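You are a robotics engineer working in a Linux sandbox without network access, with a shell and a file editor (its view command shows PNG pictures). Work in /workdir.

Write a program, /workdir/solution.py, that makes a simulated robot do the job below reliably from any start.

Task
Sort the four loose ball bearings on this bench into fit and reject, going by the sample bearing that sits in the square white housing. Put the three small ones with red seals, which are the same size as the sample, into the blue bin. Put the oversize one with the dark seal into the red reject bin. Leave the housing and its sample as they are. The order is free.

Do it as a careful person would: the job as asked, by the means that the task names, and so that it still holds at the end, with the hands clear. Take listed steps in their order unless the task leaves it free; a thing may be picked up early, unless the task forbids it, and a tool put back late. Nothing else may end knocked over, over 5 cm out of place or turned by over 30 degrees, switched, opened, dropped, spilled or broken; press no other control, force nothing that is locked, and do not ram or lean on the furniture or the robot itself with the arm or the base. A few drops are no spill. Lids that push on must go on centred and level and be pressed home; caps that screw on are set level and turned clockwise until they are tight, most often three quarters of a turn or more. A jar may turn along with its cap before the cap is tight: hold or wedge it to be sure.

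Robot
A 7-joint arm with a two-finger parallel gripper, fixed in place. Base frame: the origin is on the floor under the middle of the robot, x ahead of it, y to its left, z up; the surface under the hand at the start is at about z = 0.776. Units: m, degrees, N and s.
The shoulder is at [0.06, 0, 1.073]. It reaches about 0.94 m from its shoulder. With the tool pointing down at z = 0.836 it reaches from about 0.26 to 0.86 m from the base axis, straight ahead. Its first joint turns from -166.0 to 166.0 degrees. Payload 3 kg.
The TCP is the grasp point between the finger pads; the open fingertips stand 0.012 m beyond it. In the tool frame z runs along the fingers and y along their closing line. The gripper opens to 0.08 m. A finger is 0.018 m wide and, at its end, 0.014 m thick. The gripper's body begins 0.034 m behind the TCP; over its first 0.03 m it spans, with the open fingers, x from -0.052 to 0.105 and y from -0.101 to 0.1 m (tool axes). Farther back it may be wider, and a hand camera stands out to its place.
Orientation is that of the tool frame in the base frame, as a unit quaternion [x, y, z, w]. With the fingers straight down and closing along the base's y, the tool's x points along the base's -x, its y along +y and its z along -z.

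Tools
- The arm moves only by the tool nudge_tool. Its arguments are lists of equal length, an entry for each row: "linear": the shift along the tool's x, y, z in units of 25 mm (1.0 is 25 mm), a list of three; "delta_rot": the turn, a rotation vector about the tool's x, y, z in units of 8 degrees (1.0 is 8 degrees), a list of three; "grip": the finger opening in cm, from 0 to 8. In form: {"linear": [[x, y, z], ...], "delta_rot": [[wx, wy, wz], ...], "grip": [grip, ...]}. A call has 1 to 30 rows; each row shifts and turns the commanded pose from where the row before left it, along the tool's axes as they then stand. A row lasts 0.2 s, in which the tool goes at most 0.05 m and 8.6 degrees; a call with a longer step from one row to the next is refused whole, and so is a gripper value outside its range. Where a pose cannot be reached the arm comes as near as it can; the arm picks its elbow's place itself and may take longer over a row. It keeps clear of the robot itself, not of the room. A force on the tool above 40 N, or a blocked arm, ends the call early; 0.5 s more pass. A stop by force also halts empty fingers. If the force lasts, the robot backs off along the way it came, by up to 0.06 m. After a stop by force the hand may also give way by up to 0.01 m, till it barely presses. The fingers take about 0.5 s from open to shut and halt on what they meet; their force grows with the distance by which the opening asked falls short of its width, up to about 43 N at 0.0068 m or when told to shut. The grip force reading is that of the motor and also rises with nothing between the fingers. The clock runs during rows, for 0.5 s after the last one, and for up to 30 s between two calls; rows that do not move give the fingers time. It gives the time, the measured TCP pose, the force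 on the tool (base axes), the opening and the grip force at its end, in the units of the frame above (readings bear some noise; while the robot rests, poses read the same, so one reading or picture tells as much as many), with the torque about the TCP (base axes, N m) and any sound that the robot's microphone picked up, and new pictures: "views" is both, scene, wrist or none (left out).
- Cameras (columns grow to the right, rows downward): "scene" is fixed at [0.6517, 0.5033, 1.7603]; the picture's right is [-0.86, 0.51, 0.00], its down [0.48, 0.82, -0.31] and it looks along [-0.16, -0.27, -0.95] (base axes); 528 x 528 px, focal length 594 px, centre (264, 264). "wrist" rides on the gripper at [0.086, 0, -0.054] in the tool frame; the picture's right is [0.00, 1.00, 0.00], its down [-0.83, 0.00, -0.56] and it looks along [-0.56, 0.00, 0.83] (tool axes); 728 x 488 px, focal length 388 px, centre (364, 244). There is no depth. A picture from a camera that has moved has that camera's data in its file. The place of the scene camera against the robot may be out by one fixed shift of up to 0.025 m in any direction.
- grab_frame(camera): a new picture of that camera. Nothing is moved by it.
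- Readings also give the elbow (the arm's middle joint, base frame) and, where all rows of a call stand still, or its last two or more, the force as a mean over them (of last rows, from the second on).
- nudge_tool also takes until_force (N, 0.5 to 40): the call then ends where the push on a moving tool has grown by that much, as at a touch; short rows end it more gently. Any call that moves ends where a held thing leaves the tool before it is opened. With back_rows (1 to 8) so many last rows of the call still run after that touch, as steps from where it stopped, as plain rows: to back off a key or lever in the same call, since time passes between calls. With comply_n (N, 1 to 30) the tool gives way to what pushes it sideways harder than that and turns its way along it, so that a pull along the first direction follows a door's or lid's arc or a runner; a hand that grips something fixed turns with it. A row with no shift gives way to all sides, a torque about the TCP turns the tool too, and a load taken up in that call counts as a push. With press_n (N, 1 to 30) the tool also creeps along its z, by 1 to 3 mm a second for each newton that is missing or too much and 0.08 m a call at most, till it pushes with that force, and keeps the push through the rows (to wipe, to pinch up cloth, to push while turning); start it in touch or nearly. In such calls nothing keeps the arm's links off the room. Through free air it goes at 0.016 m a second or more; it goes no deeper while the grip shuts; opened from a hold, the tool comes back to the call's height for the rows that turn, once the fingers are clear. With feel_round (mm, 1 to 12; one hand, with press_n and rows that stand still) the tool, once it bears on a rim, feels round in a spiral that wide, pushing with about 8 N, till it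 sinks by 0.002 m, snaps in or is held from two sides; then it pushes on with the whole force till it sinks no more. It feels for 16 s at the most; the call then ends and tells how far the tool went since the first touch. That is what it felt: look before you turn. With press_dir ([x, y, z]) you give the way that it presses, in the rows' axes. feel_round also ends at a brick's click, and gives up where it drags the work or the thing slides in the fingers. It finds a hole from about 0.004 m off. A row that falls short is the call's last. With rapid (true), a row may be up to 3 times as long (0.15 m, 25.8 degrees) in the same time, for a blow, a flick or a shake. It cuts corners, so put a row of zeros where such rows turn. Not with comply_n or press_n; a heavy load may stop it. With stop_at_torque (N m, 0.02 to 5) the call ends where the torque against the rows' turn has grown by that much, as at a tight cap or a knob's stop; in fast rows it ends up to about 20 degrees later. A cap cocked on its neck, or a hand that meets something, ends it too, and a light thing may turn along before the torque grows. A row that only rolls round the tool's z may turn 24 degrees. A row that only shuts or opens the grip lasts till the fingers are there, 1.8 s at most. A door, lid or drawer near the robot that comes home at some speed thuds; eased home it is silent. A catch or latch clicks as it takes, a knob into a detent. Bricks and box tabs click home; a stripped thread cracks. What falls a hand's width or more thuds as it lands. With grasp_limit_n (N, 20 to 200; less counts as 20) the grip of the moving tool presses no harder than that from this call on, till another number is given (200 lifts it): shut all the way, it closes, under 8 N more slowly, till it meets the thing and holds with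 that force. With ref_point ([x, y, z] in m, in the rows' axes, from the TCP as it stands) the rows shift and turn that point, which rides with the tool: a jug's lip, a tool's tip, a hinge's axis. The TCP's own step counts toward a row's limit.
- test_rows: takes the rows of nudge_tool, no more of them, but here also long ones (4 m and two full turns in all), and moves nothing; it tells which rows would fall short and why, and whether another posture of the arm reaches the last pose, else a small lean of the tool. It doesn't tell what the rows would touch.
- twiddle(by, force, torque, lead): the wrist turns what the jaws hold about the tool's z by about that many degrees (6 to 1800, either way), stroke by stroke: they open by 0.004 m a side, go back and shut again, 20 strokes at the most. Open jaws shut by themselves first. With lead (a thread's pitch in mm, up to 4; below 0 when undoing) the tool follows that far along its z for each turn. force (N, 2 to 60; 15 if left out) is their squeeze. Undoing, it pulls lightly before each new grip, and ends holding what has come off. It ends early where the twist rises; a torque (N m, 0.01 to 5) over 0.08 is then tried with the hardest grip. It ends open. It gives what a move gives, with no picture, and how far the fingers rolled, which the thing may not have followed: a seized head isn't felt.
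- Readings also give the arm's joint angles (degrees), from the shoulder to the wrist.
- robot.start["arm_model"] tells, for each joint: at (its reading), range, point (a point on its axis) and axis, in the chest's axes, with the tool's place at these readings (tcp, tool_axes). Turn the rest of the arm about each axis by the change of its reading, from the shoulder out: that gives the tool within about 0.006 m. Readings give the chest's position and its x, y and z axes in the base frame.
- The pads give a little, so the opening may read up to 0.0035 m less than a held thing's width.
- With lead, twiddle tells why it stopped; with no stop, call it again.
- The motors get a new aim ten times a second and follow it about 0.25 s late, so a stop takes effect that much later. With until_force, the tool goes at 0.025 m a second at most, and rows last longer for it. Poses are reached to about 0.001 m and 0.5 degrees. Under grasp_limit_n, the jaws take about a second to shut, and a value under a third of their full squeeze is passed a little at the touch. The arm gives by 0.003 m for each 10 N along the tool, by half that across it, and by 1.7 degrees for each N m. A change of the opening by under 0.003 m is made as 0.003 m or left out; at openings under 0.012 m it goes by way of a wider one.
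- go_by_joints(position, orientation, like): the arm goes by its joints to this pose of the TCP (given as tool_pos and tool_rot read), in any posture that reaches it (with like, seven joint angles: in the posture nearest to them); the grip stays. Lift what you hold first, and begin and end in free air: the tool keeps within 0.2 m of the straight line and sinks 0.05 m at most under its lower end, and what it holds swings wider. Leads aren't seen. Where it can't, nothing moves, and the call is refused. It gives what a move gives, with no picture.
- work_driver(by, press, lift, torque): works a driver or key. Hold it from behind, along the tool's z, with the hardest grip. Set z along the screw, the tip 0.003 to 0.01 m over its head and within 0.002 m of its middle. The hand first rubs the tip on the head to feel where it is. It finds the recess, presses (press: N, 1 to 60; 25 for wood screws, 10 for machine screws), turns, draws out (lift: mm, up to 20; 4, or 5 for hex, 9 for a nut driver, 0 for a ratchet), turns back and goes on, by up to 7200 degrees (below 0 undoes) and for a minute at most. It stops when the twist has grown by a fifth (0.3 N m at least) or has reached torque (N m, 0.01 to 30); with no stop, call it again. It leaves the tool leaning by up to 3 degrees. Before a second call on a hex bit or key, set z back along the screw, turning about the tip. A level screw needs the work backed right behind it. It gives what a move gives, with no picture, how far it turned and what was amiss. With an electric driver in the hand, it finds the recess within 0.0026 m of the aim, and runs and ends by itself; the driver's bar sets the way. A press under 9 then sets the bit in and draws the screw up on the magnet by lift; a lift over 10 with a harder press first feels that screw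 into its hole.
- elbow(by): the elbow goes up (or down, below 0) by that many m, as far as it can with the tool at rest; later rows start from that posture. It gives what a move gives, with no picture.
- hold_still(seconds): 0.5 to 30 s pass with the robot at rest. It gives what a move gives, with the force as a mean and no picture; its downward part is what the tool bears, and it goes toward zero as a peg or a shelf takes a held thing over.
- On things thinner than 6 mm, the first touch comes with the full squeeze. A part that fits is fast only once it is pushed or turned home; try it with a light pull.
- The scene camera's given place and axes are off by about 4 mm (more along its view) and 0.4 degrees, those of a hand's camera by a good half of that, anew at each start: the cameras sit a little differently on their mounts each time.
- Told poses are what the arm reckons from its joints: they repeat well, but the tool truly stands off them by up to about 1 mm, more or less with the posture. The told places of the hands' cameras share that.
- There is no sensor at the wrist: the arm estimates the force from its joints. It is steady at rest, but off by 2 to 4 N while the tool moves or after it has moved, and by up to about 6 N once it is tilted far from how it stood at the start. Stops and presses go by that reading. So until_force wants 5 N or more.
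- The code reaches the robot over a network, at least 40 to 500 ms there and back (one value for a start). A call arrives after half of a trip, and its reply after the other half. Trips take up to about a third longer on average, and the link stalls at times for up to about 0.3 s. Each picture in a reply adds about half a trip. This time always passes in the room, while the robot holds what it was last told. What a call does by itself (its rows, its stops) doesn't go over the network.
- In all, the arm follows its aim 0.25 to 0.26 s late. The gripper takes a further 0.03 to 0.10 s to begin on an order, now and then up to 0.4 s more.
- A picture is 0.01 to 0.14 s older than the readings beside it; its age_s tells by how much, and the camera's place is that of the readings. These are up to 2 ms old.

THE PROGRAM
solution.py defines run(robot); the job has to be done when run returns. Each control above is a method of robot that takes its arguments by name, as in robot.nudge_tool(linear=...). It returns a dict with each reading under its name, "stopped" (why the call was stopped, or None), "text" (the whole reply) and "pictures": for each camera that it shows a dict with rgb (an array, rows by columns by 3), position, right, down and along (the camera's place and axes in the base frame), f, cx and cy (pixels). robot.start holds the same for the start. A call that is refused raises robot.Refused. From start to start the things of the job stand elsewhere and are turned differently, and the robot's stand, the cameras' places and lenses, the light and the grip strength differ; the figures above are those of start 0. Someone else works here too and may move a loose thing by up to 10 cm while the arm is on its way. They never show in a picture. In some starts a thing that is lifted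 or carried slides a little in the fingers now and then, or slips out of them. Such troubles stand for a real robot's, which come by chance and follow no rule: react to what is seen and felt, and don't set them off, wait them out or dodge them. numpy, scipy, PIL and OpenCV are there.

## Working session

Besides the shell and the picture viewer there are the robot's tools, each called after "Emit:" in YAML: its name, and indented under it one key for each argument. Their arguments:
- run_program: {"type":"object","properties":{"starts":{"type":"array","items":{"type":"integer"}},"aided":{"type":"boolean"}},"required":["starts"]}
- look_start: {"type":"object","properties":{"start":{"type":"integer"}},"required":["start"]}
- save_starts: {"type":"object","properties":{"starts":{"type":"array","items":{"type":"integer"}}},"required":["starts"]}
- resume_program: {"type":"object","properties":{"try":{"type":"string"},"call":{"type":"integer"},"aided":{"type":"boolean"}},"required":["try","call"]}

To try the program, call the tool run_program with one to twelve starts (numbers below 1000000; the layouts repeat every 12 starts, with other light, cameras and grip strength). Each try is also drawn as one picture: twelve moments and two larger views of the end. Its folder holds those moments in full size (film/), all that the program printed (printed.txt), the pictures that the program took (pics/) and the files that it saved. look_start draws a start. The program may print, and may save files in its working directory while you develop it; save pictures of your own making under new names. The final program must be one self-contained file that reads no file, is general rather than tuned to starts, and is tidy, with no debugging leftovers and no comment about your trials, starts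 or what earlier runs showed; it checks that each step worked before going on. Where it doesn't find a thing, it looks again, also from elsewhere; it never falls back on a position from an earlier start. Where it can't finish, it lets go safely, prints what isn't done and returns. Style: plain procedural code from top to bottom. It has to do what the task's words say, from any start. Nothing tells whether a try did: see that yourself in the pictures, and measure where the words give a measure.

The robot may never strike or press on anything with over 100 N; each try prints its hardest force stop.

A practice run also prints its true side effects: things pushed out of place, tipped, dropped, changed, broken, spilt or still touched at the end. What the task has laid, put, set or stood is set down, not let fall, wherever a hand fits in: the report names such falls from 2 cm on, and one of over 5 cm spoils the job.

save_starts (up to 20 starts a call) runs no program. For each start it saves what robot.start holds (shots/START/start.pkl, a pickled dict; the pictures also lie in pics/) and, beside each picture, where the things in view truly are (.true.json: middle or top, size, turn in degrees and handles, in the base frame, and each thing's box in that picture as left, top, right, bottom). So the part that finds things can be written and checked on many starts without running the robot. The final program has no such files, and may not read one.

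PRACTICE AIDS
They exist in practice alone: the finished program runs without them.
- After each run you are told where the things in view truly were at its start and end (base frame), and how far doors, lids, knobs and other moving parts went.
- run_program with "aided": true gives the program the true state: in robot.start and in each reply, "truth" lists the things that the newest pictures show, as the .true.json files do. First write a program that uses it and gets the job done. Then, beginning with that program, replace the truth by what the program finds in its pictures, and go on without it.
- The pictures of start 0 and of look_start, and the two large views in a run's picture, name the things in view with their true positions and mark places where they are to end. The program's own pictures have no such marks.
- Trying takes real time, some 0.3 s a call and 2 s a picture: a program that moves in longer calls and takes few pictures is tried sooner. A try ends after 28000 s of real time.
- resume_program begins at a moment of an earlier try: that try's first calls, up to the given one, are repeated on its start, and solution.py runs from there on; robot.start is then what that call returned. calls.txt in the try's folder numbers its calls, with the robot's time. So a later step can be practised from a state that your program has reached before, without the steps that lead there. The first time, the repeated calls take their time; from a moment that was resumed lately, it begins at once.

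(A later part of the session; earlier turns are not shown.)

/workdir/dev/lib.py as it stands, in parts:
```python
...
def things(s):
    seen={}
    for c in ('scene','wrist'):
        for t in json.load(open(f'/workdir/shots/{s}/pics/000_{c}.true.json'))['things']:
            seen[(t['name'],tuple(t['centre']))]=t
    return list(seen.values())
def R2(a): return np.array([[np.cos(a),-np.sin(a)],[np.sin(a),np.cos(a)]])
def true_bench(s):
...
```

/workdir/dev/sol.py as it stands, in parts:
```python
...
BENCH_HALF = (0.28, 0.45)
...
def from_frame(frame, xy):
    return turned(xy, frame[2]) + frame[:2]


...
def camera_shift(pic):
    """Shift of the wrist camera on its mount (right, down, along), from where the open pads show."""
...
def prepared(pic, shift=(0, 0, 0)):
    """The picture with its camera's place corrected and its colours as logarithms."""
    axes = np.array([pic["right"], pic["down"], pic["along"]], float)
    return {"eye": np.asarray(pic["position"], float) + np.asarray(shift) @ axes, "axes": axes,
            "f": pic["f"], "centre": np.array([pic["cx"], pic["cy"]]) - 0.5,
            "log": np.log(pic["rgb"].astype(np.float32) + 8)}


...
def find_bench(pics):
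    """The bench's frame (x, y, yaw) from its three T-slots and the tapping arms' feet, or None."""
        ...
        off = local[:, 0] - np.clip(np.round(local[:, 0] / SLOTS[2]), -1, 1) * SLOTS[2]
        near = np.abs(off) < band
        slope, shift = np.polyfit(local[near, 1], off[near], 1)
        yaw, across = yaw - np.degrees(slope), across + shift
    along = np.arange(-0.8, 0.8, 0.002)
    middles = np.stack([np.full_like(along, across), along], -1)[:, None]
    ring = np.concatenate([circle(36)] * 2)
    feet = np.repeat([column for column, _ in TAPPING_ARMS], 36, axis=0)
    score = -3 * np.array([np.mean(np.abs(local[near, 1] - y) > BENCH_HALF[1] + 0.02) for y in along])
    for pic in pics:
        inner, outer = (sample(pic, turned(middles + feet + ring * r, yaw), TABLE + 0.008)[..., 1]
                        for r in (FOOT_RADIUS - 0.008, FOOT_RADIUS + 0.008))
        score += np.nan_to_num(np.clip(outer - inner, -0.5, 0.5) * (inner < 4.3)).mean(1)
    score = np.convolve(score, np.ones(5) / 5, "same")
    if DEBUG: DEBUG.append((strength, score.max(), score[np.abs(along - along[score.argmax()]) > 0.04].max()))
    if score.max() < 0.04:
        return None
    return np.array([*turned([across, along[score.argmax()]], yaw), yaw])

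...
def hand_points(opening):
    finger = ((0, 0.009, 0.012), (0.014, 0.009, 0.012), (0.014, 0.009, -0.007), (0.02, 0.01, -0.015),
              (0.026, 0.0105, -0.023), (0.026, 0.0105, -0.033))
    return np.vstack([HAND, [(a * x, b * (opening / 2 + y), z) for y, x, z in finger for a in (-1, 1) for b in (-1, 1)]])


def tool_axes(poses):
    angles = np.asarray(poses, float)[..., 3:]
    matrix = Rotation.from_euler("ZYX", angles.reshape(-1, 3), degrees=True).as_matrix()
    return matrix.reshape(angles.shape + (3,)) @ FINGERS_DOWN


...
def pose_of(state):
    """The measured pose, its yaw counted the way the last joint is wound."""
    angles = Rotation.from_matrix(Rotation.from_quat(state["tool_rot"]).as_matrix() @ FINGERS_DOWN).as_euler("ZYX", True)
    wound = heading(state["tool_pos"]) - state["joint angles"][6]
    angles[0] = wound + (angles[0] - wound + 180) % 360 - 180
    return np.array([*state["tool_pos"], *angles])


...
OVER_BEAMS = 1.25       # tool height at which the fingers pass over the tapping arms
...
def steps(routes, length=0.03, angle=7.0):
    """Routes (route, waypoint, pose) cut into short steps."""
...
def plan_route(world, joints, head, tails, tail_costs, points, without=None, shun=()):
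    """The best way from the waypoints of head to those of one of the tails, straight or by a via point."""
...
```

```bash
cd /workdir; cat solution.py; ls runs; ls runs/* | head -60; python3 - <<'E'
import sys; sys.path.insert(0,'dev')
from lib import *
for s in range(12):
    o,a=true_bench(s); m=o+R2(a)@[0.07,-0.3]
    print(s,np.round(m,3),round(np.degrees(a)))
    for t in things(s):
        if 'ball' in t['name'] or 'bin' in t['name'] or 'sample' in t['name'] or 'hous' in t['name'] and 'tapping' not in t['name']:
            print('    ',t['name'][:28],np.round(t['centre'][:2],3),'bench',np.round(R2(-a)@(np.array(t['centre'][:2])-m),3),round(t.get('yaw',0)-np.degrees(a)))
E
```

```text
import numpy as np, pickle
from scipy.spatial.transform import Rotation as Rot
def ori(yaw,tilt,tdir=None):
    # yaw: heading of the tool's -x; tilt: lean of the fingers toward heading tdir
    tdir=yaw if tdir is None else tdir
    R=Rot.from_euler('z',yaw,degrees=True)*Rot.from_quat([0,1,0,0])
    a=np.radians(tdir)
    return Rot.from_rotvec(np.radians(tilt)*np.array([np.sin(a),-np.cos(a),0]))*R
def move(robot,st,p,R,grip,step=0.03,**kw):
    p0=np.array(st['tool_pos']);R0=Rot.from_quat(st['tool_rot'])
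    rv=(R0.inv()*R).as_rotvec();d=np.array(p)-p0
    n=int(max(1,np.ceil(np.linalg.norm(d)/step),np.ceil(np.degrees(np.linalg.norm(rv))/7)))
    lin=[((R0*Rot.from_rotvec(rv*i/n)).inv().apply(d/n)/0.025).tolist() for i in range(n)]
    rot=[(np.degrees(rv)/n/8).tolist()]*n
    for i in range(0,n,30):
        st=robot.nudge_tool(linear=lin[i:i+30],delta_rot=rot[i:i+30],grip=[grip]*len(lin[i:i+30]),**kw)
        if st['stopped']: break
    if st["stopped"]: print("STOP",st["stopped"][:50],st["t"],st["tool_pos"])
    return st
def run(robot):
    st=robot.start
    def go(p,R,g,**k):
        nonlocal st
        st=move(robot,st,p,R,g,**k)
    def where():
        return [t for t in st['truth'] if 'large' in t['name']][0]
    R=ori(25,10);y=R.apply([0,1,0])
    go(np.array(st['tool_pos'])+[0,0,0.12],Rot.from_quat(st['tool_rot']),8)
    go((0.5,0.27,1.2),R,8)
    for k in range(2):
        go((0.62,0.33,0.92),R,3.6,views='both')
        b=np.array(where()['centre'][:2]+[0.795])+0.0255*y
        go(b+[0,0,0.06],R,3.6)
        go(b,R,3.6,until_force=6)
        st=robot.nudge_tool(linear=[[0,0,0]],delta_rot=[[0,0,0]],grip=[0])
        go(b+[0,0,0.08],R,0,views='wrist')
        for p in ((0.65,0.3,0.88),(0.75,0.36,0.88))*3:
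            if st['stopped']: break
            t=where();print(st['t'],st['grip_width'],st['finger_force'],np.round(Rot.from_quat(st['tool_rot']).inv().apply(np.array(t['centre'])-st['tool_pos']),4),t['tilt'])
            go(p,R,0,views='wrist')
        if not st['stopped']: break
        print(where())
002_start0
003_start0
004_start0
005_start12
005_start24
005_start36
005_start48
runs/002_start0:
calls.txt
film
film.png
pics
printed.txt
side.pkl
solution.py

runs/003_start0:
calls.txt
film
film.png
pics
printed.txt
side.pkl
solution.py

runs/004_start0:
calls.txt
film
film.png
pics
printed.txt
side.pkl
solution.py

runs/005_start12:
calls.txt
film
film.png
pics
printed.txt
solution.py

runs/005_start24:
calls.txt
film
film.png
pics
printed.txt
solution.py

runs/005_start36:
calls.txt
film
film.png
pics
printed.txt
solution.py

runs/005_start48:
calls.txt
film
film.png
pics
printed.txt
solution.py
0 [0.62 0.13] 0
     small ball bearing [0.692 0.186] bench [0.072 0.056] -5
     parts bin [0.407 0.274] bench [-0.213  0.144] -89
     large ball bearing [0.779 0.362] bench [0.159 0.232] -32
     reject bin [0.494 0.055] bench [-0.126 -0.075] -17
     small ball bearing [0.718 0.457] bench [0.098 0.327] 158
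     small ball bearing [0.685 0.386] bench [0.065 0.256] -173
     first housing bearing [0.55 0.43] bench [-0.07  0.3 ] 0
     bearing housing [0.55 0.43] bench [-0.07  0.3 ] 0
1 [ 0.319 -0.488] -45
     small ball bearing [ 0.382 -0.482] bench [0.04  0.049] -115
     parts bin [ 0.296 -0.262] bench [-0.176  0.144] 73
     large ball bearing [ 0.585 -0.574] bench [0.249 0.128] 13
     reject bin [ 0.067 -0.583] bench [-0.111 -0.245] 72
     small ball bearing [ 0.702 -0.425] bench [0.226 0.316] 223
     small ball bearing [ 0.486 -0.413] bench [0.065 0.172] -13
     first housing bearing [ 0.481 -0.226] bench [-0.071  0.3  ] 45
     bearing housing [ 0.481 -0.226] bench [-0.071  0.3  ] 0
2 [0.523 0.425] 45
     small ball bearing [0.528 0.551] bench [0.093 0.086] 39
     parts bin [0.292 0.353] bench [-0.214  0.113] -198
     large ball bearing [0.591 0.66 ] bench [0.214 0.119] -133
     reject bin [0.568 0.233] bench [-0.104 -0.167] 122
     small ball bearing [0.507 0.771] bench [0.233 0.257] -203
     small ball bearing [0.476 0.62 ] bench [0.105 0.172] 129
3 [0.346 0.46 ] 45
     small ball bearing [0.327 0.62 ] bench [0.1   0.127] -79
     parts bin [0.111 0.436] bench [-0.183  0.15 ] -63
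     large ball bearing [0.375 0.715] bench [0.201 0.16 ] -43
     reject bin [0.278 0.223] bench [-0.216 -0.119] 90
     small ball bearing [0.331 0.833] bench [0.253 0.275] -59
     small ball bearing [0.274 0.68 ] bench [0.105 0.207] 122
4 [0.488 0.389] 45
     small ball bearing [0.471 0.493] bench [0.062 0.086] 131
     parts bin [0.328 0.293] bench [-0.181  0.046] 84
     large ball bearing [0.521 0.587] bench [0.163 0.117] -222
     reject bin [0.574 0.194] bench [-0.077 -0.198] -199
     small ball bearing [0.437 0.703] bench [0.186 0.259] -71
     small ball bearing [0.402 0.629] bench [0.109 0.231] -21
5 [0.488 0.389] 45
     small ball bearing [0.499 0.479] bench [0.071 0.056] 25
     parts bin [0.313 0.334] bench [-0.163  0.085] -203
     large ball bearing [0.578 0.619] bench [0.226 0.1  ] -185
     reject bin [0.453 0.124] bench [-0.212 -0.162] -41
     small ball bearing [0.407 0.689] bench [0.155 0.27 ] 118
     small ball bearing [0.441 0.537] bench [0.071 0.139] 15
     bearing housing [0.226 0.552] bench [-0.07   0.301] 0
6 [0.524 0.353] 45
     small ball bearing [0.528 0.494] bench [0.103 0.096] 20
     parts bin [0.385 0.338] bench [-0.109  0.087] -186
     large ball bearing [0.552 0.614] bench [0.204 0.164] 41
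     reject bin [0.544 0.153] bench [-0.127 -0.156] 102
     small ball bearing [0.431 0.699] bench [0.179 0.31 ] 33
     small ball bearing [0.428 0.528] bench [0.056 0.191] -96
     first housing bearing [0.262 0.516] bench [-0.07  0.3 ] -45
     bearing housing [0.262 0.516] bench [-0.07  0.3 ] 0
7 [0.488 0.389] 45
     small ball bearing [0.484 0.462] bench [0.049 0.055] -162
     parts bin [0.315 0.302] bench [-0.184  0.061] 115
     large ball bearing [0.507 0.647] bench [0.196 0.17 ] 65
     reject bin [0.473 0.114] bench [-0.205 -0.183] -171
     small ball bearing [0.346 0.691] bench [0.113 0.315] 60
     small ball bearing [0.404 0.575] bench [0.072 0.192] -47
8 [0.488 0.388] 45
     small ball bearing [0.483 0.44 ] bench [0.033 0.04 ] -82
     parts bin [0.263 0.353] bench [-0.184  0.134] 56
     large ball bearing [0.546 0.652] bench [0.228 0.145] 32
     reject bin [0.414 0.152] bench [-0.219 -0.115] -205
     small ball bearing [0.334 0.69 ] bench [0.105 0.322] -94
     small ball bearing [0.393 0.595] bench [0.079 0.213] -140
     first housing bearing [0.226 0.551] bench [-0.07  0.3 ] -45
     bearing housing [0.226 0.551] bench [-0.07  0.3 ] 0
9 [ 0.62 -0.07] 0
     small ball bearing [ 0.634 -0.005] bench [0.014 0.065] 32
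     parts bin [ 0.413 -0.009] bench [-0.207  0.061] -93
     large ball bearing [0.82 0.07] bench [0.2  0.14] 120
     reject bin [ 0.467 -0.202] bench [-0.153 -0.132] 52
     small ball bearing [0.772 0.261] bench [0.152 0.331] 117
     small ball bearing [0.697 0.183] bench [0.077 0.253] 171
10 [0.523 0.354] 45
     small ball bearing [0.521 0.407] bench [0.036 0.04 ] 105
     parts bin [0.306 0.269] bench [-0.213  0.094] -169
     large ball bearing [0.571 0.543] bench [0.168 0.1  ] 34
     reject bin [0.569 0.15 ] bench [-0.112 -0.176] 91
     small ball bearing [0.553 0.684] bench [0.255 0.213] -49
     small ball bearing [0.448 0.52 ] bench [0.064 0.171] -131
     first housing bearing [0.262 0.516] bench [-0.07  0.3 ] -45
     bearing housing [0.262 0.516] bench [-0.07  0.3 ] 0
11 [ 0.67 -0.07] 0
     small ball bearing [0.711 0.05 ] bench [0.041 0.12 ] -32
     parts bin [0.485 0.075] bench [-0.185  0.145] 106
     large ball bearing [0.801 0.074] bench [0.131 0.144] 91
     reject bin [ 0.627 -0.198] bench [-0.043 -0.128] 177
     small ball bearing [0.86 0.23] bench [0.19 0.3 ] -52
     small ball bearing [0.775 0.19 ] bench [0.105 0.26 ] 44
     first housing bearing [0.6  0.23] bench [-0.07  0.3 ] 0
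     bearing housing [0.6  0.23] bench [-0.07  0.3 ] 0
```

View /workdir/start0/pics/000_scene.png

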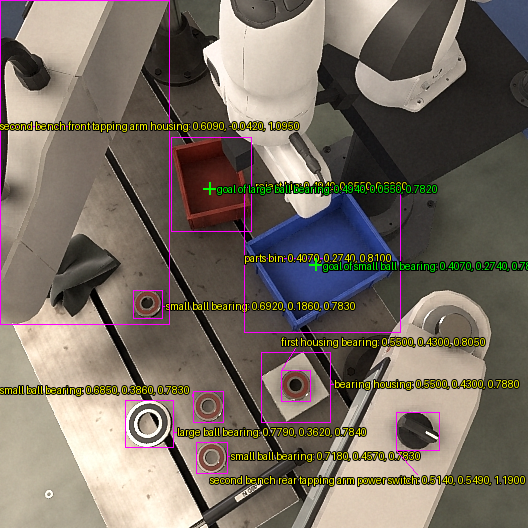

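```bash
cd /workdir/dev; cat > p3_move.py <<'E'

# ---------------------------------------------------------------- moving and looking

# Places to look from, in the bench's frame: x, y, z, yaw, pitch.
LOOKOUTS = ((-0.08, 0.08, OVER_BEAMS, 0, 15), (0.03, 0.17, 1.04, 0, 15), (-0.13, 0.02, 1.06, 0, 30),
            (0.0, 0.06, 0.96, -60, 0), (0.03, 0.2, 1.0, 70, 15))


def go(arm, waypoints, opening, **options):
    """Go through the waypoints in straight legs, resting at the corners; False if the arm was stopped."""
    path = pose_of(arm["state"])[None]
    for waypoint in waypoints:
        path = np.vstack([path, steps(np.array([[path[-1], waypoint]]))[0], waypoint])
    axes = tool_axes(path)
    linear = np.einsum("nij,ni->nj", axes[:-1], np.diff(path[:, :3], axis=0))[:-1] / 0.025
    turns = Rotation.from_matrix(np.swapaxes(axes[:-1], 1, 2) @ axes[1:]).as_rotvec(degrees=True)[:-1] / 8
    for i in range(0, len(linear), 30):
        rows = linear[i:i + 30]
        arm["state"] = arm["robot"].nudge_tool(linear=rows.tolist(), delta_rot=turns[i:i + 30].tolist(),
                                               grip=[100 * opening] * len(rows), **options)
        if arm["state"]["stopped"]:
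            print("Stopped:", arm["state"]["stopped"])
            return False
    return True


def set_grip(arm, opening):
    arm["state"] = arm["robot"].nudge_tool(linear=[[0, 0, 0]], delta_rot=[[0, 0, 0]], grip=[100 * opening])


def look(arm, camera="wrist"):
    pic = arm["robot"].grab_frame(camera=camera)["pictures"][camera]
    return prepared(pic, arm["shift"] * (camera == "wrist"))


def lookout_pose(bench, lookout):
    x, y, z, yaw, pitch = lookout
    return np.array([*from_frame(bench, (x, y)), z, bench[2] + yaw, pitch, 0])
E
cat > collect.py <<'E'

def run(robot):
    import pickle
    arm = {"robot": robot, "state": robot.start, "shift": camera_shift(robot.start["pictures"]["wrist"])}
    bench = find_bench([prepared(robot.start["pictures"]["scene"]), prepared(robot.start["pictures"]["wrist"], arm["shift"])])
    up = pose_of(arm["state"]); up[2] = OVER_BEAMS
    go(arm, [up], 0.08)
    if bench is None:
        bench = find_bench([look(arm, "scene"), look(arm)])
        print("second", bench)
    world = dict(bench=bench, housing=None, bins={}, bearings=[])
    out = []
    for lookout in LOOKOUTS:
        pose = lookout_pose(bench, lookout)
        plan = plan_route(world, arm["state"]["joint angles"], pose_of(arm["state"])[None], pose[None, None], np.zeros(1), hand_points(0.08))
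        if plan is None:
            print("no plan", lookout); out.append(None); continue
        go(arm, plan["route"][1:], 0.08)
        print(len(plan["route"]), round(plan["cost"]), np.round(np.array(arm["state"]["joint angles"]) - plan["joints"]), np.round((pose_of(arm["state"]) - pose) * (1000, 1000, 1000, 1, 1, 1), 1))
        pic = robot.grab_frame(camera="wrist")["pictures"]["wrist"]
        out.append(dict(pic))
    pickle.dump((bench, arm["shift"], out), open("looks.pkl", "wb"))
E
python3 - <<'E'
import re
s=open('p1_vision.py').read()
s=s.replace("""    score = -3 * np.array([np.mean(np.abs(local[near, 1] - y) > BENCH_HALF[1] + 0.02) for y in along])
""","""    score = -3 * np.array([np.mean(np.abs(local[near, 1] - y) > BENCH_HALF[1] + 0.02) for y in along])
    score -= score.max()
""")
open('p1_vision.py','w').write(s)
E
cat > build.sh <<'E'
cd /workdir/dev; (cat p0_head.py; printf 'DEBUG=[0]\nRING_CONTRAST=0.03\n'; cat p1_vision.py p2_plan.py p3_move.py; cat ${1:-p4_job.py} 2>/dev/null) > sol.py
E
sh build.sh collect.py; cp sol.py ../solution.py; cat t1.py; time python3 t1.py | tail -70
```

```text
from lib import *
import sol,time
E=[];B=[];S={}
for s in range(60):
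    d=load(s);o,a=true_bench(s);tb=np.array([*(o+R2(a)@[0.07,-0.3]),np.degrees(a)])
    sh=sol.camera_shift(d['pictures']['wrist'])
    P={'scene':sol.prepared(d['pictures']['scene']),'wrist':sol.prepared(d['pictures']['wrist'],sh),'raw':sol.prepared(d['pictures']['wrist'])}
    t0=time.time();b=sol.find_bench([P['scene'],P['wrist']]);t1=time.time()
    e=None if b is None else np.r_[sol.to_frame(tb,b[:2])*1000,b[2]-tb[2]]
    if e is None or np.abs(e[:2]).max()>15 or abs(e[2])>1.5 or sol.DEBUG[-1][1]<1.5*sol.DEBUG[-1][2] or not sh.any(): print(s,'bench',e if e is None else np.round(e,1),np.round(sol.DEBUG[-1],2),np.round(sh*1000,1))
    B.append(sol.DEBUG[-1])
    for cam in ('wrist','raw'):
        T=[t for t in things(s) if 'small' in t['name']]
        for xy,c in sol.find_rings(P[cam],'small',0.79,tb,sol.BENCH_HALF):
            for t in T:
                if np.linalg.norm(xy-t['centre'][:2])<0.015: S.setdefault(cam,[]).append(xy-t['centre'][:2])
print(np.round(np.percentile(B,[0,10,50],axis=0),2),t1-t0)
for k,v in S.items(): print(k,len(v),np.round(np.mean(v,0)*1000,2),np.round(np.std(v,0)*1000,2),np.round(np.abs(v).max(0)*1000,2))
9 bench [ 3.8 -2.1  0.4] [66.29  0.15  0.13] [-0.1  1.9 -3.2]
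15 bench [ 4.1 15.3  0.1] [8.733e+01 2.000e-01 8.000e-02] [-1.1  0.8 -2.6]
18 bench [-4.   9.2  1.6] [69.21  0.29  0.12] [-0.9  0.1  0.8]
19 bench [17.2 -3.1 -1.2] [68.36  0.34  0.1 ] [-3.  -0.8  2.3]
22 bench [-5.1 14.3  2.1] [62.46  0.3   0.14] [-1.3  2.9 -0.4]
31 bench [23.5 -0.5  0.4] [64.79  0.25  0.14] [ 0.9 -0.  -1.1]
40 bench [ 8.9  1.9 -0.2] [85.94  0.23  0.16] [0.2 2.3 0. ]
48 bench [ 5.7 26.7 -0.1] [9.771e+01 2.400e-01 7.000e-02] [-1.4 -0.7  5.5]
49 bench [ 5.6 22.8  0.1] [82.42  0.38  0.13] [ 0.5 -0.8  1.3]
58 bench [25.3  8.8  0.1] [64.19  0.36  0.14] [ 0.3  0.1 -2.1]
[[5.733e+01 1.200e-01 2.000e-02]
 [6.614e+01 2.100e-01 7.000e-02]
 [8.219e+01 3.000e-01 1.300e-01]] 0.3455204963684082
wrist 111 [0.47 0.37] [2.16 2.09] [7.15 9.38]
raw 111 [0.51 0.49] [3.3  3.34] [ 8.66 13.18]
real	0m53.854s
user	1m0.958s
sys	0m5.348s
```

Emit:
run_program:
  starts: [0,1,2,3,4,5,6,7,8,9,10,11]

```text
start 0: the program ran to its end; ended at 20 s after 11 calls; force stops 0; side effects: none; picture: runs/008_start0/film.png
truly, at the start (base frame, m): small ball bearing middle [0.692, 0.186, 0.783], turned -5.0 degrees; parts bin middle [0.407, 0.274, 0.81], turned -89.0 degrees; large ball bearing middle [0.779, 0.362, 0.784], turned -32.0 degrees; reject bin middle [0.494, 0.055, 0.806], turned -17.0 degrees; small ball bearing middle [0.718, 0.457, 0.783], turned 158.0 degrees; small ball bearing middle [0.685, 0.386, 0.783], turned -173.0 degrees; second bench front tapping arm housing middle [0.609, -0.042, 1.095], turned to 0.0 degrees (shut -110.0, open 110.0); second bench rear tapping arm power switch middle [0.514, 0.549, 1.19], turned to 0.0 degrees (shut 0.0, open 90.0); first housing bearing middle [0.55, 0.43, 0.805], slid to 0.0 (shut 0.0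, open 0.012); bearing housing middle [0.55, 0.43, 0.788], turned 0.0 degrees
truly, at the end (base frame, m): small ball bearing middle [0.692, 0.186, 0.783], turned -5.0 degrees; parts bin middle [0.407, 0.274, 0.81], turned -89.0 degrees; large ball bearing middle [0.779, 0.362, 0.784], turned -32.0 degrees; reject bin middle [0.494, 0.055, 0.806], turned -17.0 degrees; small ball bearing middle [0.718, 0.457, 0.783], turned 158.0 degrees; small ball bearing middle [0.685, 0.386, 0.783], turned -173.0 degrees; first housing bearing middle [0.55, 0.43, 0.805], slid to 0.0 (shut 0.0, open 0.012); bearing housing middle [0.55, 0.43, 0.788], turned 0.0 degrees; gas spring middle [0.739, 0.53, 0.787], turned 2.0 degrees; second bench rear tapping arm housing middle [0.646, 0.629, 1.095], turned to 0.0 degrees (shut -110.0, open 110.0); second bench rear tapping arm power switch middle [0.514, 0.549, 1.19], turned to 0.0 degrees (shut 0.0, open 90.0); shop rag middle [0.776, 0.077, 0.788], its own corners [[0.811, 0.145, 0.793], [0.853, 0.061, 0.777], [0.73, 0.047, 0.777], [0.7, 0.096, 0.777]], 36% lying open; second bench front tapping arm housing middle [0.609, -0.042, 1.095], turned to 0.0 degrees (shut -110.0, open 110.0)
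truly, parts that move: second bench front tapping arm housing turns from -110 (shut) to 110 (open) degrees: 0 at the start, 0 to 0 on the way, 0 at the end; second bench rear tapping arm power switch turns from 0 (shut) to 90 (open) degrees: 0 at the start, 0 to 0 on the way, 0 at the end; first housing bearing slides from 0 (shut) to 12 (open) mm: 0 at the start, 0 to 0 on the way, 0 at the end; second bench rear tapping arm housing turns from -110 (shut) to 110 (open) degrees: 0 at the start, 0 to 0 on the way, 0 at the end
2 0 [-0. -0.  0.  0.  0. -0. -0.] [-0.6  0.3 -1.2  0.1  0.1  0.2]
2 1 [-0.  0.  1. -0. -1.  0.  0.] [ 1.2 -0.9  1.3 -0.1 -0.2 -0.3]
2 1 [-0. -0.  0.  0.  0. -0. -0.] [-1.3 -0.  -0.1  0.1  0.1  0.3]
2 3 [-0.  0.  0. -0. -1.  0.  0.] [ 1.6  0.7  0.7  0.1 -0.4 -0. ]
2 2 [ 1. -0. -2.  0.  1. -0. -0.] [-1.  -0.5 -0.1 -0.1 -0.1  0.3]

start 1: the program ran to its end; ended at 13 s after 9 calls; force stops 0; side effects: none; picture: runs/008_start1/film.png
truly, at the start (base frame, m): small ball bearing middle [0.382, -0.482, 0.783], turned -160.0 degrees; parts bin middle [0.296, -0.262, 0.81], turned 28.0 degrees; large ball bearing middle [0.585, -0.574, 0.784], turned -32.0 degrees; reject bin middle [0.067, -0.583, 0.806], turned 27.0 degrees; small ball bearing middle [0.702, -0.425, 0.783], turned 178.0 degrees; small ball bearing middle [0.486, -0.413, 0.783], turned -58.0 degrees; second bench rear tapping arm power switch middle [0.539, -0.116, 1.19], turned to 0.0 degrees (shut 0.0, open 90.0); second bench front tapping arm housing middle [0.189, -0.602, 1.095], turned to 0.0 degrees (shut -110.0, open 110.0); first housing bearing middle [0.481, -0.226, 0.805], slid to 0.0 (shut 0.0, open 0.012); second bench front tapping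 arm elbow middle [0.48, -0.613, 1.24], turned to -0.0 degrees (shut -77.0, open 223.0); bearing housing middle [0.481, -0.226, 0.788], turned -45.0 degrees; second bench rear tapping arm housing middle [0.69, -0.154, 1.095], turned to 0.0 degrees (shut -110.0, open 110.0); second bench front tapping arm power switch middle [0.034, -0.6, 1.19], turned to 0.0 degrees (shut 0.0, open 90.0)
truly, at the end (base frame, m): small ball bearing middle [0.382, -0.482, 0.783], turned -160.0 degrees; parts bin middle [0.296, -0.262, 0.81], turned 28.0 degrees; large ball bearing middle [0.585, -0.574, 0.784], turned -32.0 degrees; reject bin middle [0.067, -0.583, 0.806], turned 27.0 degrees; small ball bearing middle [0.702, -0.425, 0.783], turned 178.0 degrees; small ball bearing middle [0.486, -0.413, 0.783], turned -58.0 degrees; shop rag middle [0.391, -0.636, 0.788], its own corners [[0.464, -0.612, 0.793], [0.434, -0.702, 0.777], [0.338, -0.624, 0.777], [0.35, -0.568, 0.777]], 36% lying open; second bench front tapping arm housing middle [0.189, -0.602, 1.095], turned to 0.0 degrees (shut -110.0, open 110.0); first housing bearing middle [0.481, -0.226, 0.805], slid to 0.0 (shut 0.0, open 0.012); bearing housing middle [0.481, -0.226, 0.788], turned -45.0 degrees; second bench front tapping arm elbow middle [0.48, -0.613, 1.24], turned to -0.0 degrees (shut -77.0, open 223.0); gas spring middle [0.685, -0.289, 0.787], turned -43.0 degrees; second bench front tapping arm gas spring rod middle [0.451, -0.712, 1.285], turned to -0.0 degrees (shut -80.0, open 80.0); second bench front tapping arm power switch middle [0.034, -0.6, 1.19], turned to 0.0 degrees (shut 0.0, open 90.0); second bench rear tapping arm power switch middle [0.539, -0.116, 1.19], turned to 0.0 degrees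 (shut 0.0, open 90.0)
truly, parts that move: second bench rear tapping arm power switch turns from 0 (shut) to 90 (open) degrees: 0 at the start, 0 to 0 on the way, 0 at the end; second bench front tapping arm housing turns from -110 (shut) to 110 (open) degrees: 0 at the start, 0 to 0 on the way, 0 at the end; first housing bearing slides from 0 (shut) to 12 (open) mm: 0 at the start, 0 to 0 on the way, 0 at the end; second bench front tapping arm elbow turns from -77 (shut) to 223 (open) degrees: -0 at the start, -0 to -0 on the way, -0 at the end; second bench rear tapping arm housing turns from -110 (shut) to 110 (open) degrees: 0 at the start, 0 to 0 on the way, 0 at the end; second bench front tapping arm power switch turns from 0 (shut) to 90 (open) degrees: 0 at the start, 0 to 0 on the way, 0 at the end; second bench front tapping arm gas spring rod turns from -80 (shut) to 80 (open) degrees: -0 at the start, -0 to -0 on the way, -0 at the end
2 1 [-0.  0.  0. -0.  0. -0.  0.] [ 0.6  0.1 -0.6 -0.1 -0.   0.1]
2 1 [-0. -0.  0. -0. -0.  0. -0.] [-0.8 -0.7  0.7  0.   0.  -0.1]
2 1 [-0. -0.  0.  0. -0. -0. -0.] [ 0.  -0.4  0.1  0.2 -0.3 -0.1]
2 3 [ 0.  0. -0. -0.  0.  1.  0.] [-0.9  0.1 -1.1 -0.3  0.3 -0.4]
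no plan (0.03, 0.2, 1.0, 70, 15)

start 2: the program ran to its end; ended at 25 s after 11 calls; force stops 0; side effects: none; picture: runs/008_start2/film.png
truly, at the start (base frame, m): small ball bearing middle [0.528, 0.551, 0.783], turned 84.0 degrees; parts bin middle [0.292, 0.353, 0.81], turned -153.0 degrees; large ball bearing middle [0.591, 0.66, 0.784], turned -88.0 degrees; reject bin middle [0.568, 0.233, 0.806], turned 167.0 degrees; small ball bearing middle [0.507, 0.771, 0.783], turned -158.0 degrees; small ball bearing middle [0.476, 0.62, 0.783], turned 174.0 degrees; second bench front tapping arm housing middle [0.638, 0.295, 1.095], turned to 0.0 degrees (shut -110.0, open 110.0)
truly, at the end (base frame, m): small ball bearing middle [0.528, 0.551, 0.783], turned 84.0 degrees; parts bin middle [0.292, 0.353, 0.81], turned -153.0 degrees; large ball bearing middle [0.591, 0.66, 0.784], turned -88.0 degrees; reject bin middle [0.568, 0.233, 0.806], turned 167.0 degrees; small ball bearing middle [0.507, 0.771, 0.783], turned -158.0 degrees; small ball bearing middle [0.476, 0.62, 0.783], turned 174.0 degrees; first housing bearing middle [0.262, 0.587, 0.805], slid to 0.0 (shut 0.0, open 0.012); bearing housing middle [0.262, 0.587, 0.788], turned 45.0 degrees; gas spring middle [0.324, 0.791, 0.787], turned 47.0 degrees; second bench rear tapping arm housing middle [0.189, 0.796, 1.095], turned to 0.0 degrees (shut -110.0, open 110.0); second bench rear tapping arm power switch middle [0.152, 0.645, 1.19], turned to 0.0 degrees (shut 0.0, open 90.0); second bench front tapping arm elbow middle [0.648, 0.586, 1.24], turned to -0.0 degrees (shut -77.0, open 223.0); shop rag middle [0.671, 0.497, 0.788], its own corners [[0.647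, 0.57, 0.793], [0.737, 0.54, 0.777], [0.66, 0.443, 0.777], [0.604, 0.456, 0.777]], 36% lying open; second bench front tapping arm housing middle [0.638, 0.295, 1.095], turned to 0.0 degrees (shut -110.0, open 110.0); second bench front tapping arm gas spring rod middle [0.747, 0.557, 1.285], turned to -0.0 degrees (shut -80.0, open 80.0)
truly, parts that move: second bench front tapping arm housing turns from -110 (shut) to 110 (open) degrees: 0 at the start, 0 to 0 on the way, 0 at the end; second bench front tapping arm elbow turns from -77 (shut) to 223 (open) degrees: -0 at the start, -0 to -0 on the way, -0 at the end; second bench rear tapping arm power switch turns from 0 (shut) to 90 (open) degrees: 0 at the start, 0 to 0 on the way, 0 at the end; second bench front tapping arm gas spring rod turns from -80 (shut) to 80 (open) degrees: -0 at the start, -0 to -0 on the way, -0 at the end; first housing bearing slides from 0 (shut) to 12 (open) mm: 0 at the start, 0 to 0 on the way, 0 at the end; second bench rear tapping arm housing turns from -110 (shut) to 110 (open) degrees: 0 at the start, 0 to 0 on the way, 0 at the end
2 1 [-1. -0.  1. -0. -0. -0. -0.] [ 1.  -0.8  0.9  0.1 -0.1  0.1]
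2 1 [-0. -0.  0.  0. -0. -0.  0.] [-1.  -1.1 -1.  -0.   0.3  0. ]
2 1 [ 0.  0.  0. -0. -0. -0. -0.] [-0.5  2.  -0.2  0.2 -0.2  0. ]
2 2 [-0.  0.  0. -0. -0.  0.  0.] [ 0.7 -0.8  0.1 -0.1 -0.  -0.2]
2 2 [ 1. -1. -2.  0.  1. -1. -1.] [ 0.2  0.2  0.   0.1 -0.2 -0.2]

start 3: the program ran to its end; ended at 18 s after 11 calls; force stops 0; side effects: none; picture: runs/008_start3/film.png
truly, at the start (base frame, m): small ball bearing middle [0.327, 0.62, 0.783], turned -34.0 degrees; parts bin middle [0.111, 0.436, 0.81], turned -18.0 degrees; large ball bearing middle [0.375, 0.715, 0.784], turned 2.0 degrees; reject bin middle [0.278, 0.223, 0.806], turned 135.0 degrees; small ball bearing middle [0.331, 0.833, 0.783], turned -14.0 degrees; small ball bearing middle [0.274, 0.68, 0.783], turned 167.0 degrees; second bench front tapping arm power switch middle [0.458, 0.175, 1.19], turned to 0.0 degrees (shut 0.0, open 90.0); second bench front tapping arm housing middle [0.461, 0.33, 1.095], turned to 0.0 degrees (shut -110.0, open 110.0)
truly, at the end (base frame, m): small ball bearing middle [0.327, 0.62, 0.783], turned -34.0 degrees; parts bin middle [0.111, 0.436, 0.81], turned -18.0 degrees; large ball bearing middle [0.375, 0.715, 0.784], turned 2.0 degrees; reject bin middle [0.278, 0.223, 0.806], turned 135.0 degrees; small ball bearing middle [0.331, 0.833, 0.783], turned -14.0 degrees; small ball bearing middle [0.274, 0.68, 0.783], turned 167.0 degrees; first housing bearing middle [0.085, 0.622, 0.805], slid to 0.0 (shut 0.0, open 0.012); bearing housing middle [0.085, 0.622, 0.788], turned 45.0 degrees; gas spring middle [0.147, 0.826, 0.787], turned 47.0 degrees; second bench rear tapping arm housing middle [0.012, 0.831, 1.095], turned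 to 0.0 degrees (shut -110.0, open 110.0); second bench rear tapping arm power switch middle [-0.025, 0.681, 1.19], turned to 0.0 degrees (shut 0.0, open 90.0); second bench front tapping arm elbow middle [0.472, 0.622, 1.24], turned to -0.0 degrees (shut -77.0, open 223.0); shop rag middle [0.494, 0.532, 0.788], its own corners [[0.47, 0.605, 0.793], [0.56, 0.576, 0.777], [0.483, 0.479, 0.777], [0.427, 0.492, 0.777]], 36% lying open; second bench front tapping arm housing middle [0.461, 0.33, 1.095], turned to 0.0 degrees (shut -110.0, open 110.0)
truly, parts that move: second bench front tapping arm power switch turns from 0 (shut) to 90 (open) degrees: 0 at the start, 0 to 0 on the way, 0 at the end; second bench front tapping arm housing turns from -110 (shut) to 110 (open) degrees: 0 at the start, 0 to 0 on the way, 0 at the end; second bench front tapping arm elbow turns from -77 (shut) to 223 (open) degrees: -0 at the start, -0 to -0 on the way, -0 at the end; second bench rear tapping arm power switch turns from 0 (shut) to 90 (open) degrees: 0 at the start, 0 to 0 on the way, 0 at the end; second bench front tapping arm gas spring rod turns from -80 (shut) to 80 (open) degrees: -0 at the start, -0 to -0 on the way, -0 at the end; first housing bearing slides from 0 (shut) to 12 (open) mm: 0 at the start, 0 to 0 on the way, 0 at the end; second bench rear tapping arm housing turns from -110 (shut) to 110 (open) degrees: 0 at the start, 0 to 0 on the way, 0 at the end
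2 1 [-1.  0.  1. -0. -0.  0.  0.] [ 0.4  0.5 -0.6 -0.   0.1 -0.2]
2 1 [ 0.  0. -0. -0.  0.  0.  0.] [-0.5  1.   1.  -0.1 -0.   0. ]
2 1 [ 0. -0. -0.  0.  0. -0. -0.] [ 0.5 -0.4 -0.9 -0.1  0.   0.2]
2 3 [ 0. -0. -0.  0. -0. -0.  0.] [-0.4  0.2 -0.2  0.1 -0.2  0.3]
2 2 [ 2. -1. -2. -0.  2. -0. -1.] [-0.2  0.2  1.   0.2  0.   0.5]

start 4: the program ran to its end; ended at 21 s after 11 calls; force stops 0; side effects: none; picture: runs/008_start4/film.png
truly, at the start (base frame, m): small ball bearing middle [0.471, 0.493, 0.783], turned 176.0 degrees; parts bin middle [0.328, 0.293, 0.81], turned 129.0 degrees; large ball bearing middle [0.521, 0.587, 0.784], turned -177.0 degrees; reject bin middle [0.574, 0.194, 0.806], turned -154.0 degrees; small ball bearing middle [0.437, 0.703, 0.783], turned -26.0 degrees; small ball bearing middle [0.402, 0.629, 0.783], turned 24.0 degrees; second bench front tapping arm housing middle [0.602, 0.259, 1.095], turned to 0.0 degrees (shut -110.0, open 110.0); second bench front tapping arm power switch middle [0.6, 0.104, 1.19], turned to 0.0 degrees (shut 0.0, open 90.0); second bench front tapping arm elbow middle [0.613, 0.551, 1.24], turned to -0.0 degrees (shut -77.0, open 223.0)
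truly, at the end (base frame, m): small ball bearing middle [0.471, 0.493, 0.783], turned 176.0 degrees; parts bin middle [0.328, 0.293, 0.81], turned 129.0 degrees; large ball bearing middle [0.521, 0.587, 0.784], turned -177.0 degrees; reject bin middle [0.574, 0.194, 0.806], turned -154.0 degrees; small ball bearing middle [0.437, 0.703, 0.783], turned -26.0 degrees; small ball bearing middle [0.402, 0.629, 0.783], turned 24.0 degrees; first housing bearing middle [0.226, 0.551, 0.805], slid to 0.0 (shut 0.0, open 0.012); bearing housing middle [0.226, 0.551, 0.788], turned 45.0 degrees; gas spring middle [0.289, 0.755, 0.787], turned 47.0 degrees; second bench rear tapping arm housing middle [0.154, 0.761, 1.095], turned to 0.0 degrees (shut -110.0, open 110.0); second bench front tapping arm elbow middle [0.613, 0.551, 1.24], turned to -0.0 degrees (shut -77.0, open 223.0); shop rag middle [0.636, 0.461, 0.788], its own corners [[0.612, 0.534, 0.793], [0.702, 0.505, 0.777], [0.624, 0.408, 0.777], [0.568, 0.421, 0.777]], 36% lying open; second bench front tapping arm housing middle [0.602, 0.259, 1.095], turned to 0.0 degrees (shut -110.0, open 110.0)
truly, parts that move: second bench front tapping arm housing turns from -110 (shut) to 110 (open) degrees: 0 at the start, 0 to 0 on the way, 0 at the end; second bench front tapping arm power switch turns from 0 (shut) to 90 (open) degrees: 0 at the start, 0 to 0 on the way, 0 at the end; second bench front tapping arm elbow turns from -77 (shut) to 223 (open) degrees: -0 at the start, -0 to -0 on the way, -0 at the end; first housing bearing slides from 0 (shut) to 12 (open) mm: 0 at the start, 0 to 0 on the way, 0 at the end; second bench rear tapping arm housing turns from -110 (shut) to 110 (open) degrees: 0 at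 the start, 0 to 0 on the way, 0 at the end
2 1 [-1. -0.  1.  0. -0. -0. -0.] [-0.3 -0.1  0.1  0.3 -0.2 -0.1]
2 1 [ 2.  0. -2. -0.  1.  0. -0.] [ 0.1  0.3 -0.2 -0.4  0.4  0.2]
2 1 [-1. -0.  1.  0.  0. -1. -0.] [ 0.8 -0.2 -0.8  0.3 -0.5  0.2]
2 3 [-1.  0.  0.  0. -0.  0.  0.] [ 0.  -0.6 -0.3 -0.2 -0.1 -0.1]
2 2 [ 1.  0. -1. -0.  1.  0. -1.] [-0.6  0.2 -0.9  0.3  0.2  0.4]

start 5: the program ran to its end; ended at 18 s after 11 calls; force stops 0; side effects: none; picture: runs/008_start5/film.png
truly, at the start (base frame, m): small ball bearing middle [0.499, 0.479, 0.783], turned 70.0 degrees; parts bin middle [0.313, 0.334, 0.81], turned -158.0 degrees; large ball bearing middle [0.578, 0.619, 0.784], turned -140.0 degrees; reject bin middle [0.453, 0.124, 0.806], turned 4.0 degrees; small ball bearing middle [0.407, 0.689, 0.783], turned 163.0 degrees; small ball bearing middle [0.441, 0.537, 0.783], turned 60.0 degrees; second bench front tapping arm housing middle [0.602, 0.259, 1.095], turned to 0.0 degrees (shut -110.0, open 110.0); second bench front tapping arm elbow middle [0.613, 0.551, 1.24], turned to -0.0 degrees (shut -77.0, open 223.0); bearing housing middle [0.226, 0.552, 0.788], turned 45.0 degrees; second bench rear tapping arm housing middle [0.154, 0.761, 1.095], turned to 0.0 degrees (shut -110.0, open 110.0); second bench front tapping arm power switch middle [0.6, 0.104, 1.19], turned to 0.0 degrees (shut 0.0, open 90.0); shop rag middle [0.636, 0.461, 0.788], its own corners [[0.612, 0.534, 0.793], [0.702, 0.505, 0.777], [0.624, 0.408, 0.777], [0.568, 0.421, 0.777]], 36% lying open; second bench front tapping arm gas spring rod middle [0.712, 0.522, 1.285], turned to -0.0 degrees (shut -80.0, open 80.0); gas spring middle [0.289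, 0.756, 0.787], turned 47.0 degrees
truly, at the end (base frame, m): small ball bearing middle [0.499, 0.479, 0.783], turned 70.0 degrees; parts bin middle [0.313, 0.334, 0.81], turned -158.0 degrees; large ball bearing middle [0.578, 0.619, 0.784], turned -140.0 degrees; reject bin middle [0.453, 0.124, 0.806], turned 4.0 degrees; small ball bearing middle [0.407, 0.689, 0.783], turned 163.0 degrees; small ball bearing middle [0.441, 0.537, 0.783], turned 60.0 degrees; first housing bearing middle [0.226, 0.552, 0.805], slid to 0.0 (shut 0.0, open 0.012); bearing housing middle [0.226, 0.552, 0.788], turned 45.0 degrees; gas spring middle [0.289, 0.756, 0.787], turned 47.0 degrees; second bench rear tapping arm housing middle [0.154, 0.761, 1.095], turned to 0.0 degrees (shut -110.0, open 110.0); second bench front tapping arm elbow middle [0.613, 0.551, 1.24], turned to -0.0 degrees (shut -77.0, open 223.0); shop rag middle [0.636, 0.461, 0.788], its own corners [[0.612, 0.534, 0.793], [0.702, 0.505, 0.777], [0.624, 0.408, 0.777], [0.568, 0.421, 0.777]], 36% lying open; second bench front tapping arm housing middle [0.602, 0.259, 1.095], turned to 0.0 degrees (shut -110.0, open 110.0); second bench front tapping arm gas spring rod middle [0.712, 0.522, 1.285], turned to -0.0 degrees (shut -80.0, open 80.0)
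truly, parts that move: second bench front tapping arm housing turns from -110 (shut) to 110 (open) degrees: 0 at the start, 0 to 0 on the way, 0 at the end; second bench front tapping arm elbow turns from -77 (shut) to 223 (open) degrees: -0 at the start, -0 to -0 on the way, -0 at the end; second bench rear tapping arm housing turns from -110 (shut) to 110 (open) degrees: 0 at the start, 0 to 0 on the way, 0 at the end; second bench front tapping arm power switch turns from 0 (shut) to 90 (open) degrees: 0 at the start, 0 to 0 on the way, 0 at the end; second bench front tapping arm gas spring rod turns from -80 (shut) to 80 (open) degrees: -0 at the start, -0 to -0 on the way, -0 at the end; first housing bearing slides from 0 (shut) to 12 (open) mm: 0 at the start, 0 to 0 on the way, 0 at the end
2 1 [-1.  0.  1. -0.  0.  0. -0.] [ 0.8  1.1 -0.1  0.   0.1  0.2]
2 1 [ 2. -0. -2. -0.  1.  0. -0.] [-0.2 -0.3  0.4 -0.3 -0.  -0.2]
2 1 [-2. -0.  2.  0. -0. -0. -0.] [ 1.2 -0.8 -0.3  0.1 -0.3  0.1]
2 3 [-1.  0.  1. -0. -1.  0.  0.] [ 0.1 -0.2 -0.9 -0.  -0.1 -0.5]
2 3 [ 1. -0. -2.  0.  1. -0. -1.] [-0.7  0.1  0.6  0.3 -0.1  0.1]

start 6: the program ran to its end; ended at 23 s after 11 calls; force stops 0; side effects: none; picture: runs/008_start6/film.png
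truly, at the start (base frame, m): small ball bearing middle [0.528, 0.494, 0.783], turned 65.0 degrees; parts bin middle [0.385, 0.338, 0.81], turned -141.0 degrees; large ball bearing middle [0.552, 0.614, 0.784], turned 86.0 degrees; reject bin middle [0.544, 0.153, 0.806], turned 147.0 degrees; small ball bearing middle [0.431, 0.699, 0.783], turned 78.0 degrees; small ball bearing middle [0.428, 0.528, 0.783], turned -51.0 degrees; first housing bearing middle [0.262, 0.516, 0.805], slid to 0.0 (shut 0.0, open 0.012); bearing housing middle [0.262, 0.516, 0.788], turned 45.0 degrees; second bench rear tapping arm housing middle [0.189, 0.725, 1.095], turned to 0.0 degrees (shut -110.0, open 110.0)
truly, at the end (base frame, m): small ball bearing middle [0.528, 0.494, 0.783], turned 65.0 degrees; parts bin middle [0.385, 0.338, 0.81], turned -141.0 degrees; large ball bearing middle [0.552, 0.614, 0.784], turned 86.0 degrees; reject bin middle [0.544, 0.153, 0.806], turned 147.0 degrees; small ball bearing middle [0.431, 0.699, 0.783], turned 78.0 degrees; small ball bearing middle [0.428, 0.528, 0.783], turned -51.0 degrees; first housing bearing middle [0.262, 0.516, 0.805], slid to 0.0 (shut 0.0, open 0.012); bearing housing middle [0.262, 0.516, 0.788], turned 45.0 degrees; gas spring middle [0.324, 0.72, 0.787], turned 47.0 degrees; second bench rear tapping arm housing middle [0.189, 0.725, 1.095], turned to 0.0 degrees (shut -110.0, open 110.0); second bench front tapping arm elbow middle [0.648, 0.516, 1.24], turned to -0.0 degrees (shut -77.0, open 223.0); shop rag middle [0.671, 0.426, 0.788], its own corners [[0.647, 0.499, 0.793], [0.737, 0.47, 0.777], [0.66, 0.373, 0.777], [0.604, 0.386, 0.777]], 36% lying open; second bench front tapping arm housing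 middle [0.637, 0.224, 1.095], turned to 0.0 degrees (shut -110.0, open 110.0); second bench front tapping arm gas spring rod middle [0.747, 0.486, 1.285], turned to -0.0 degrees (shut -80.0, open 80.0)
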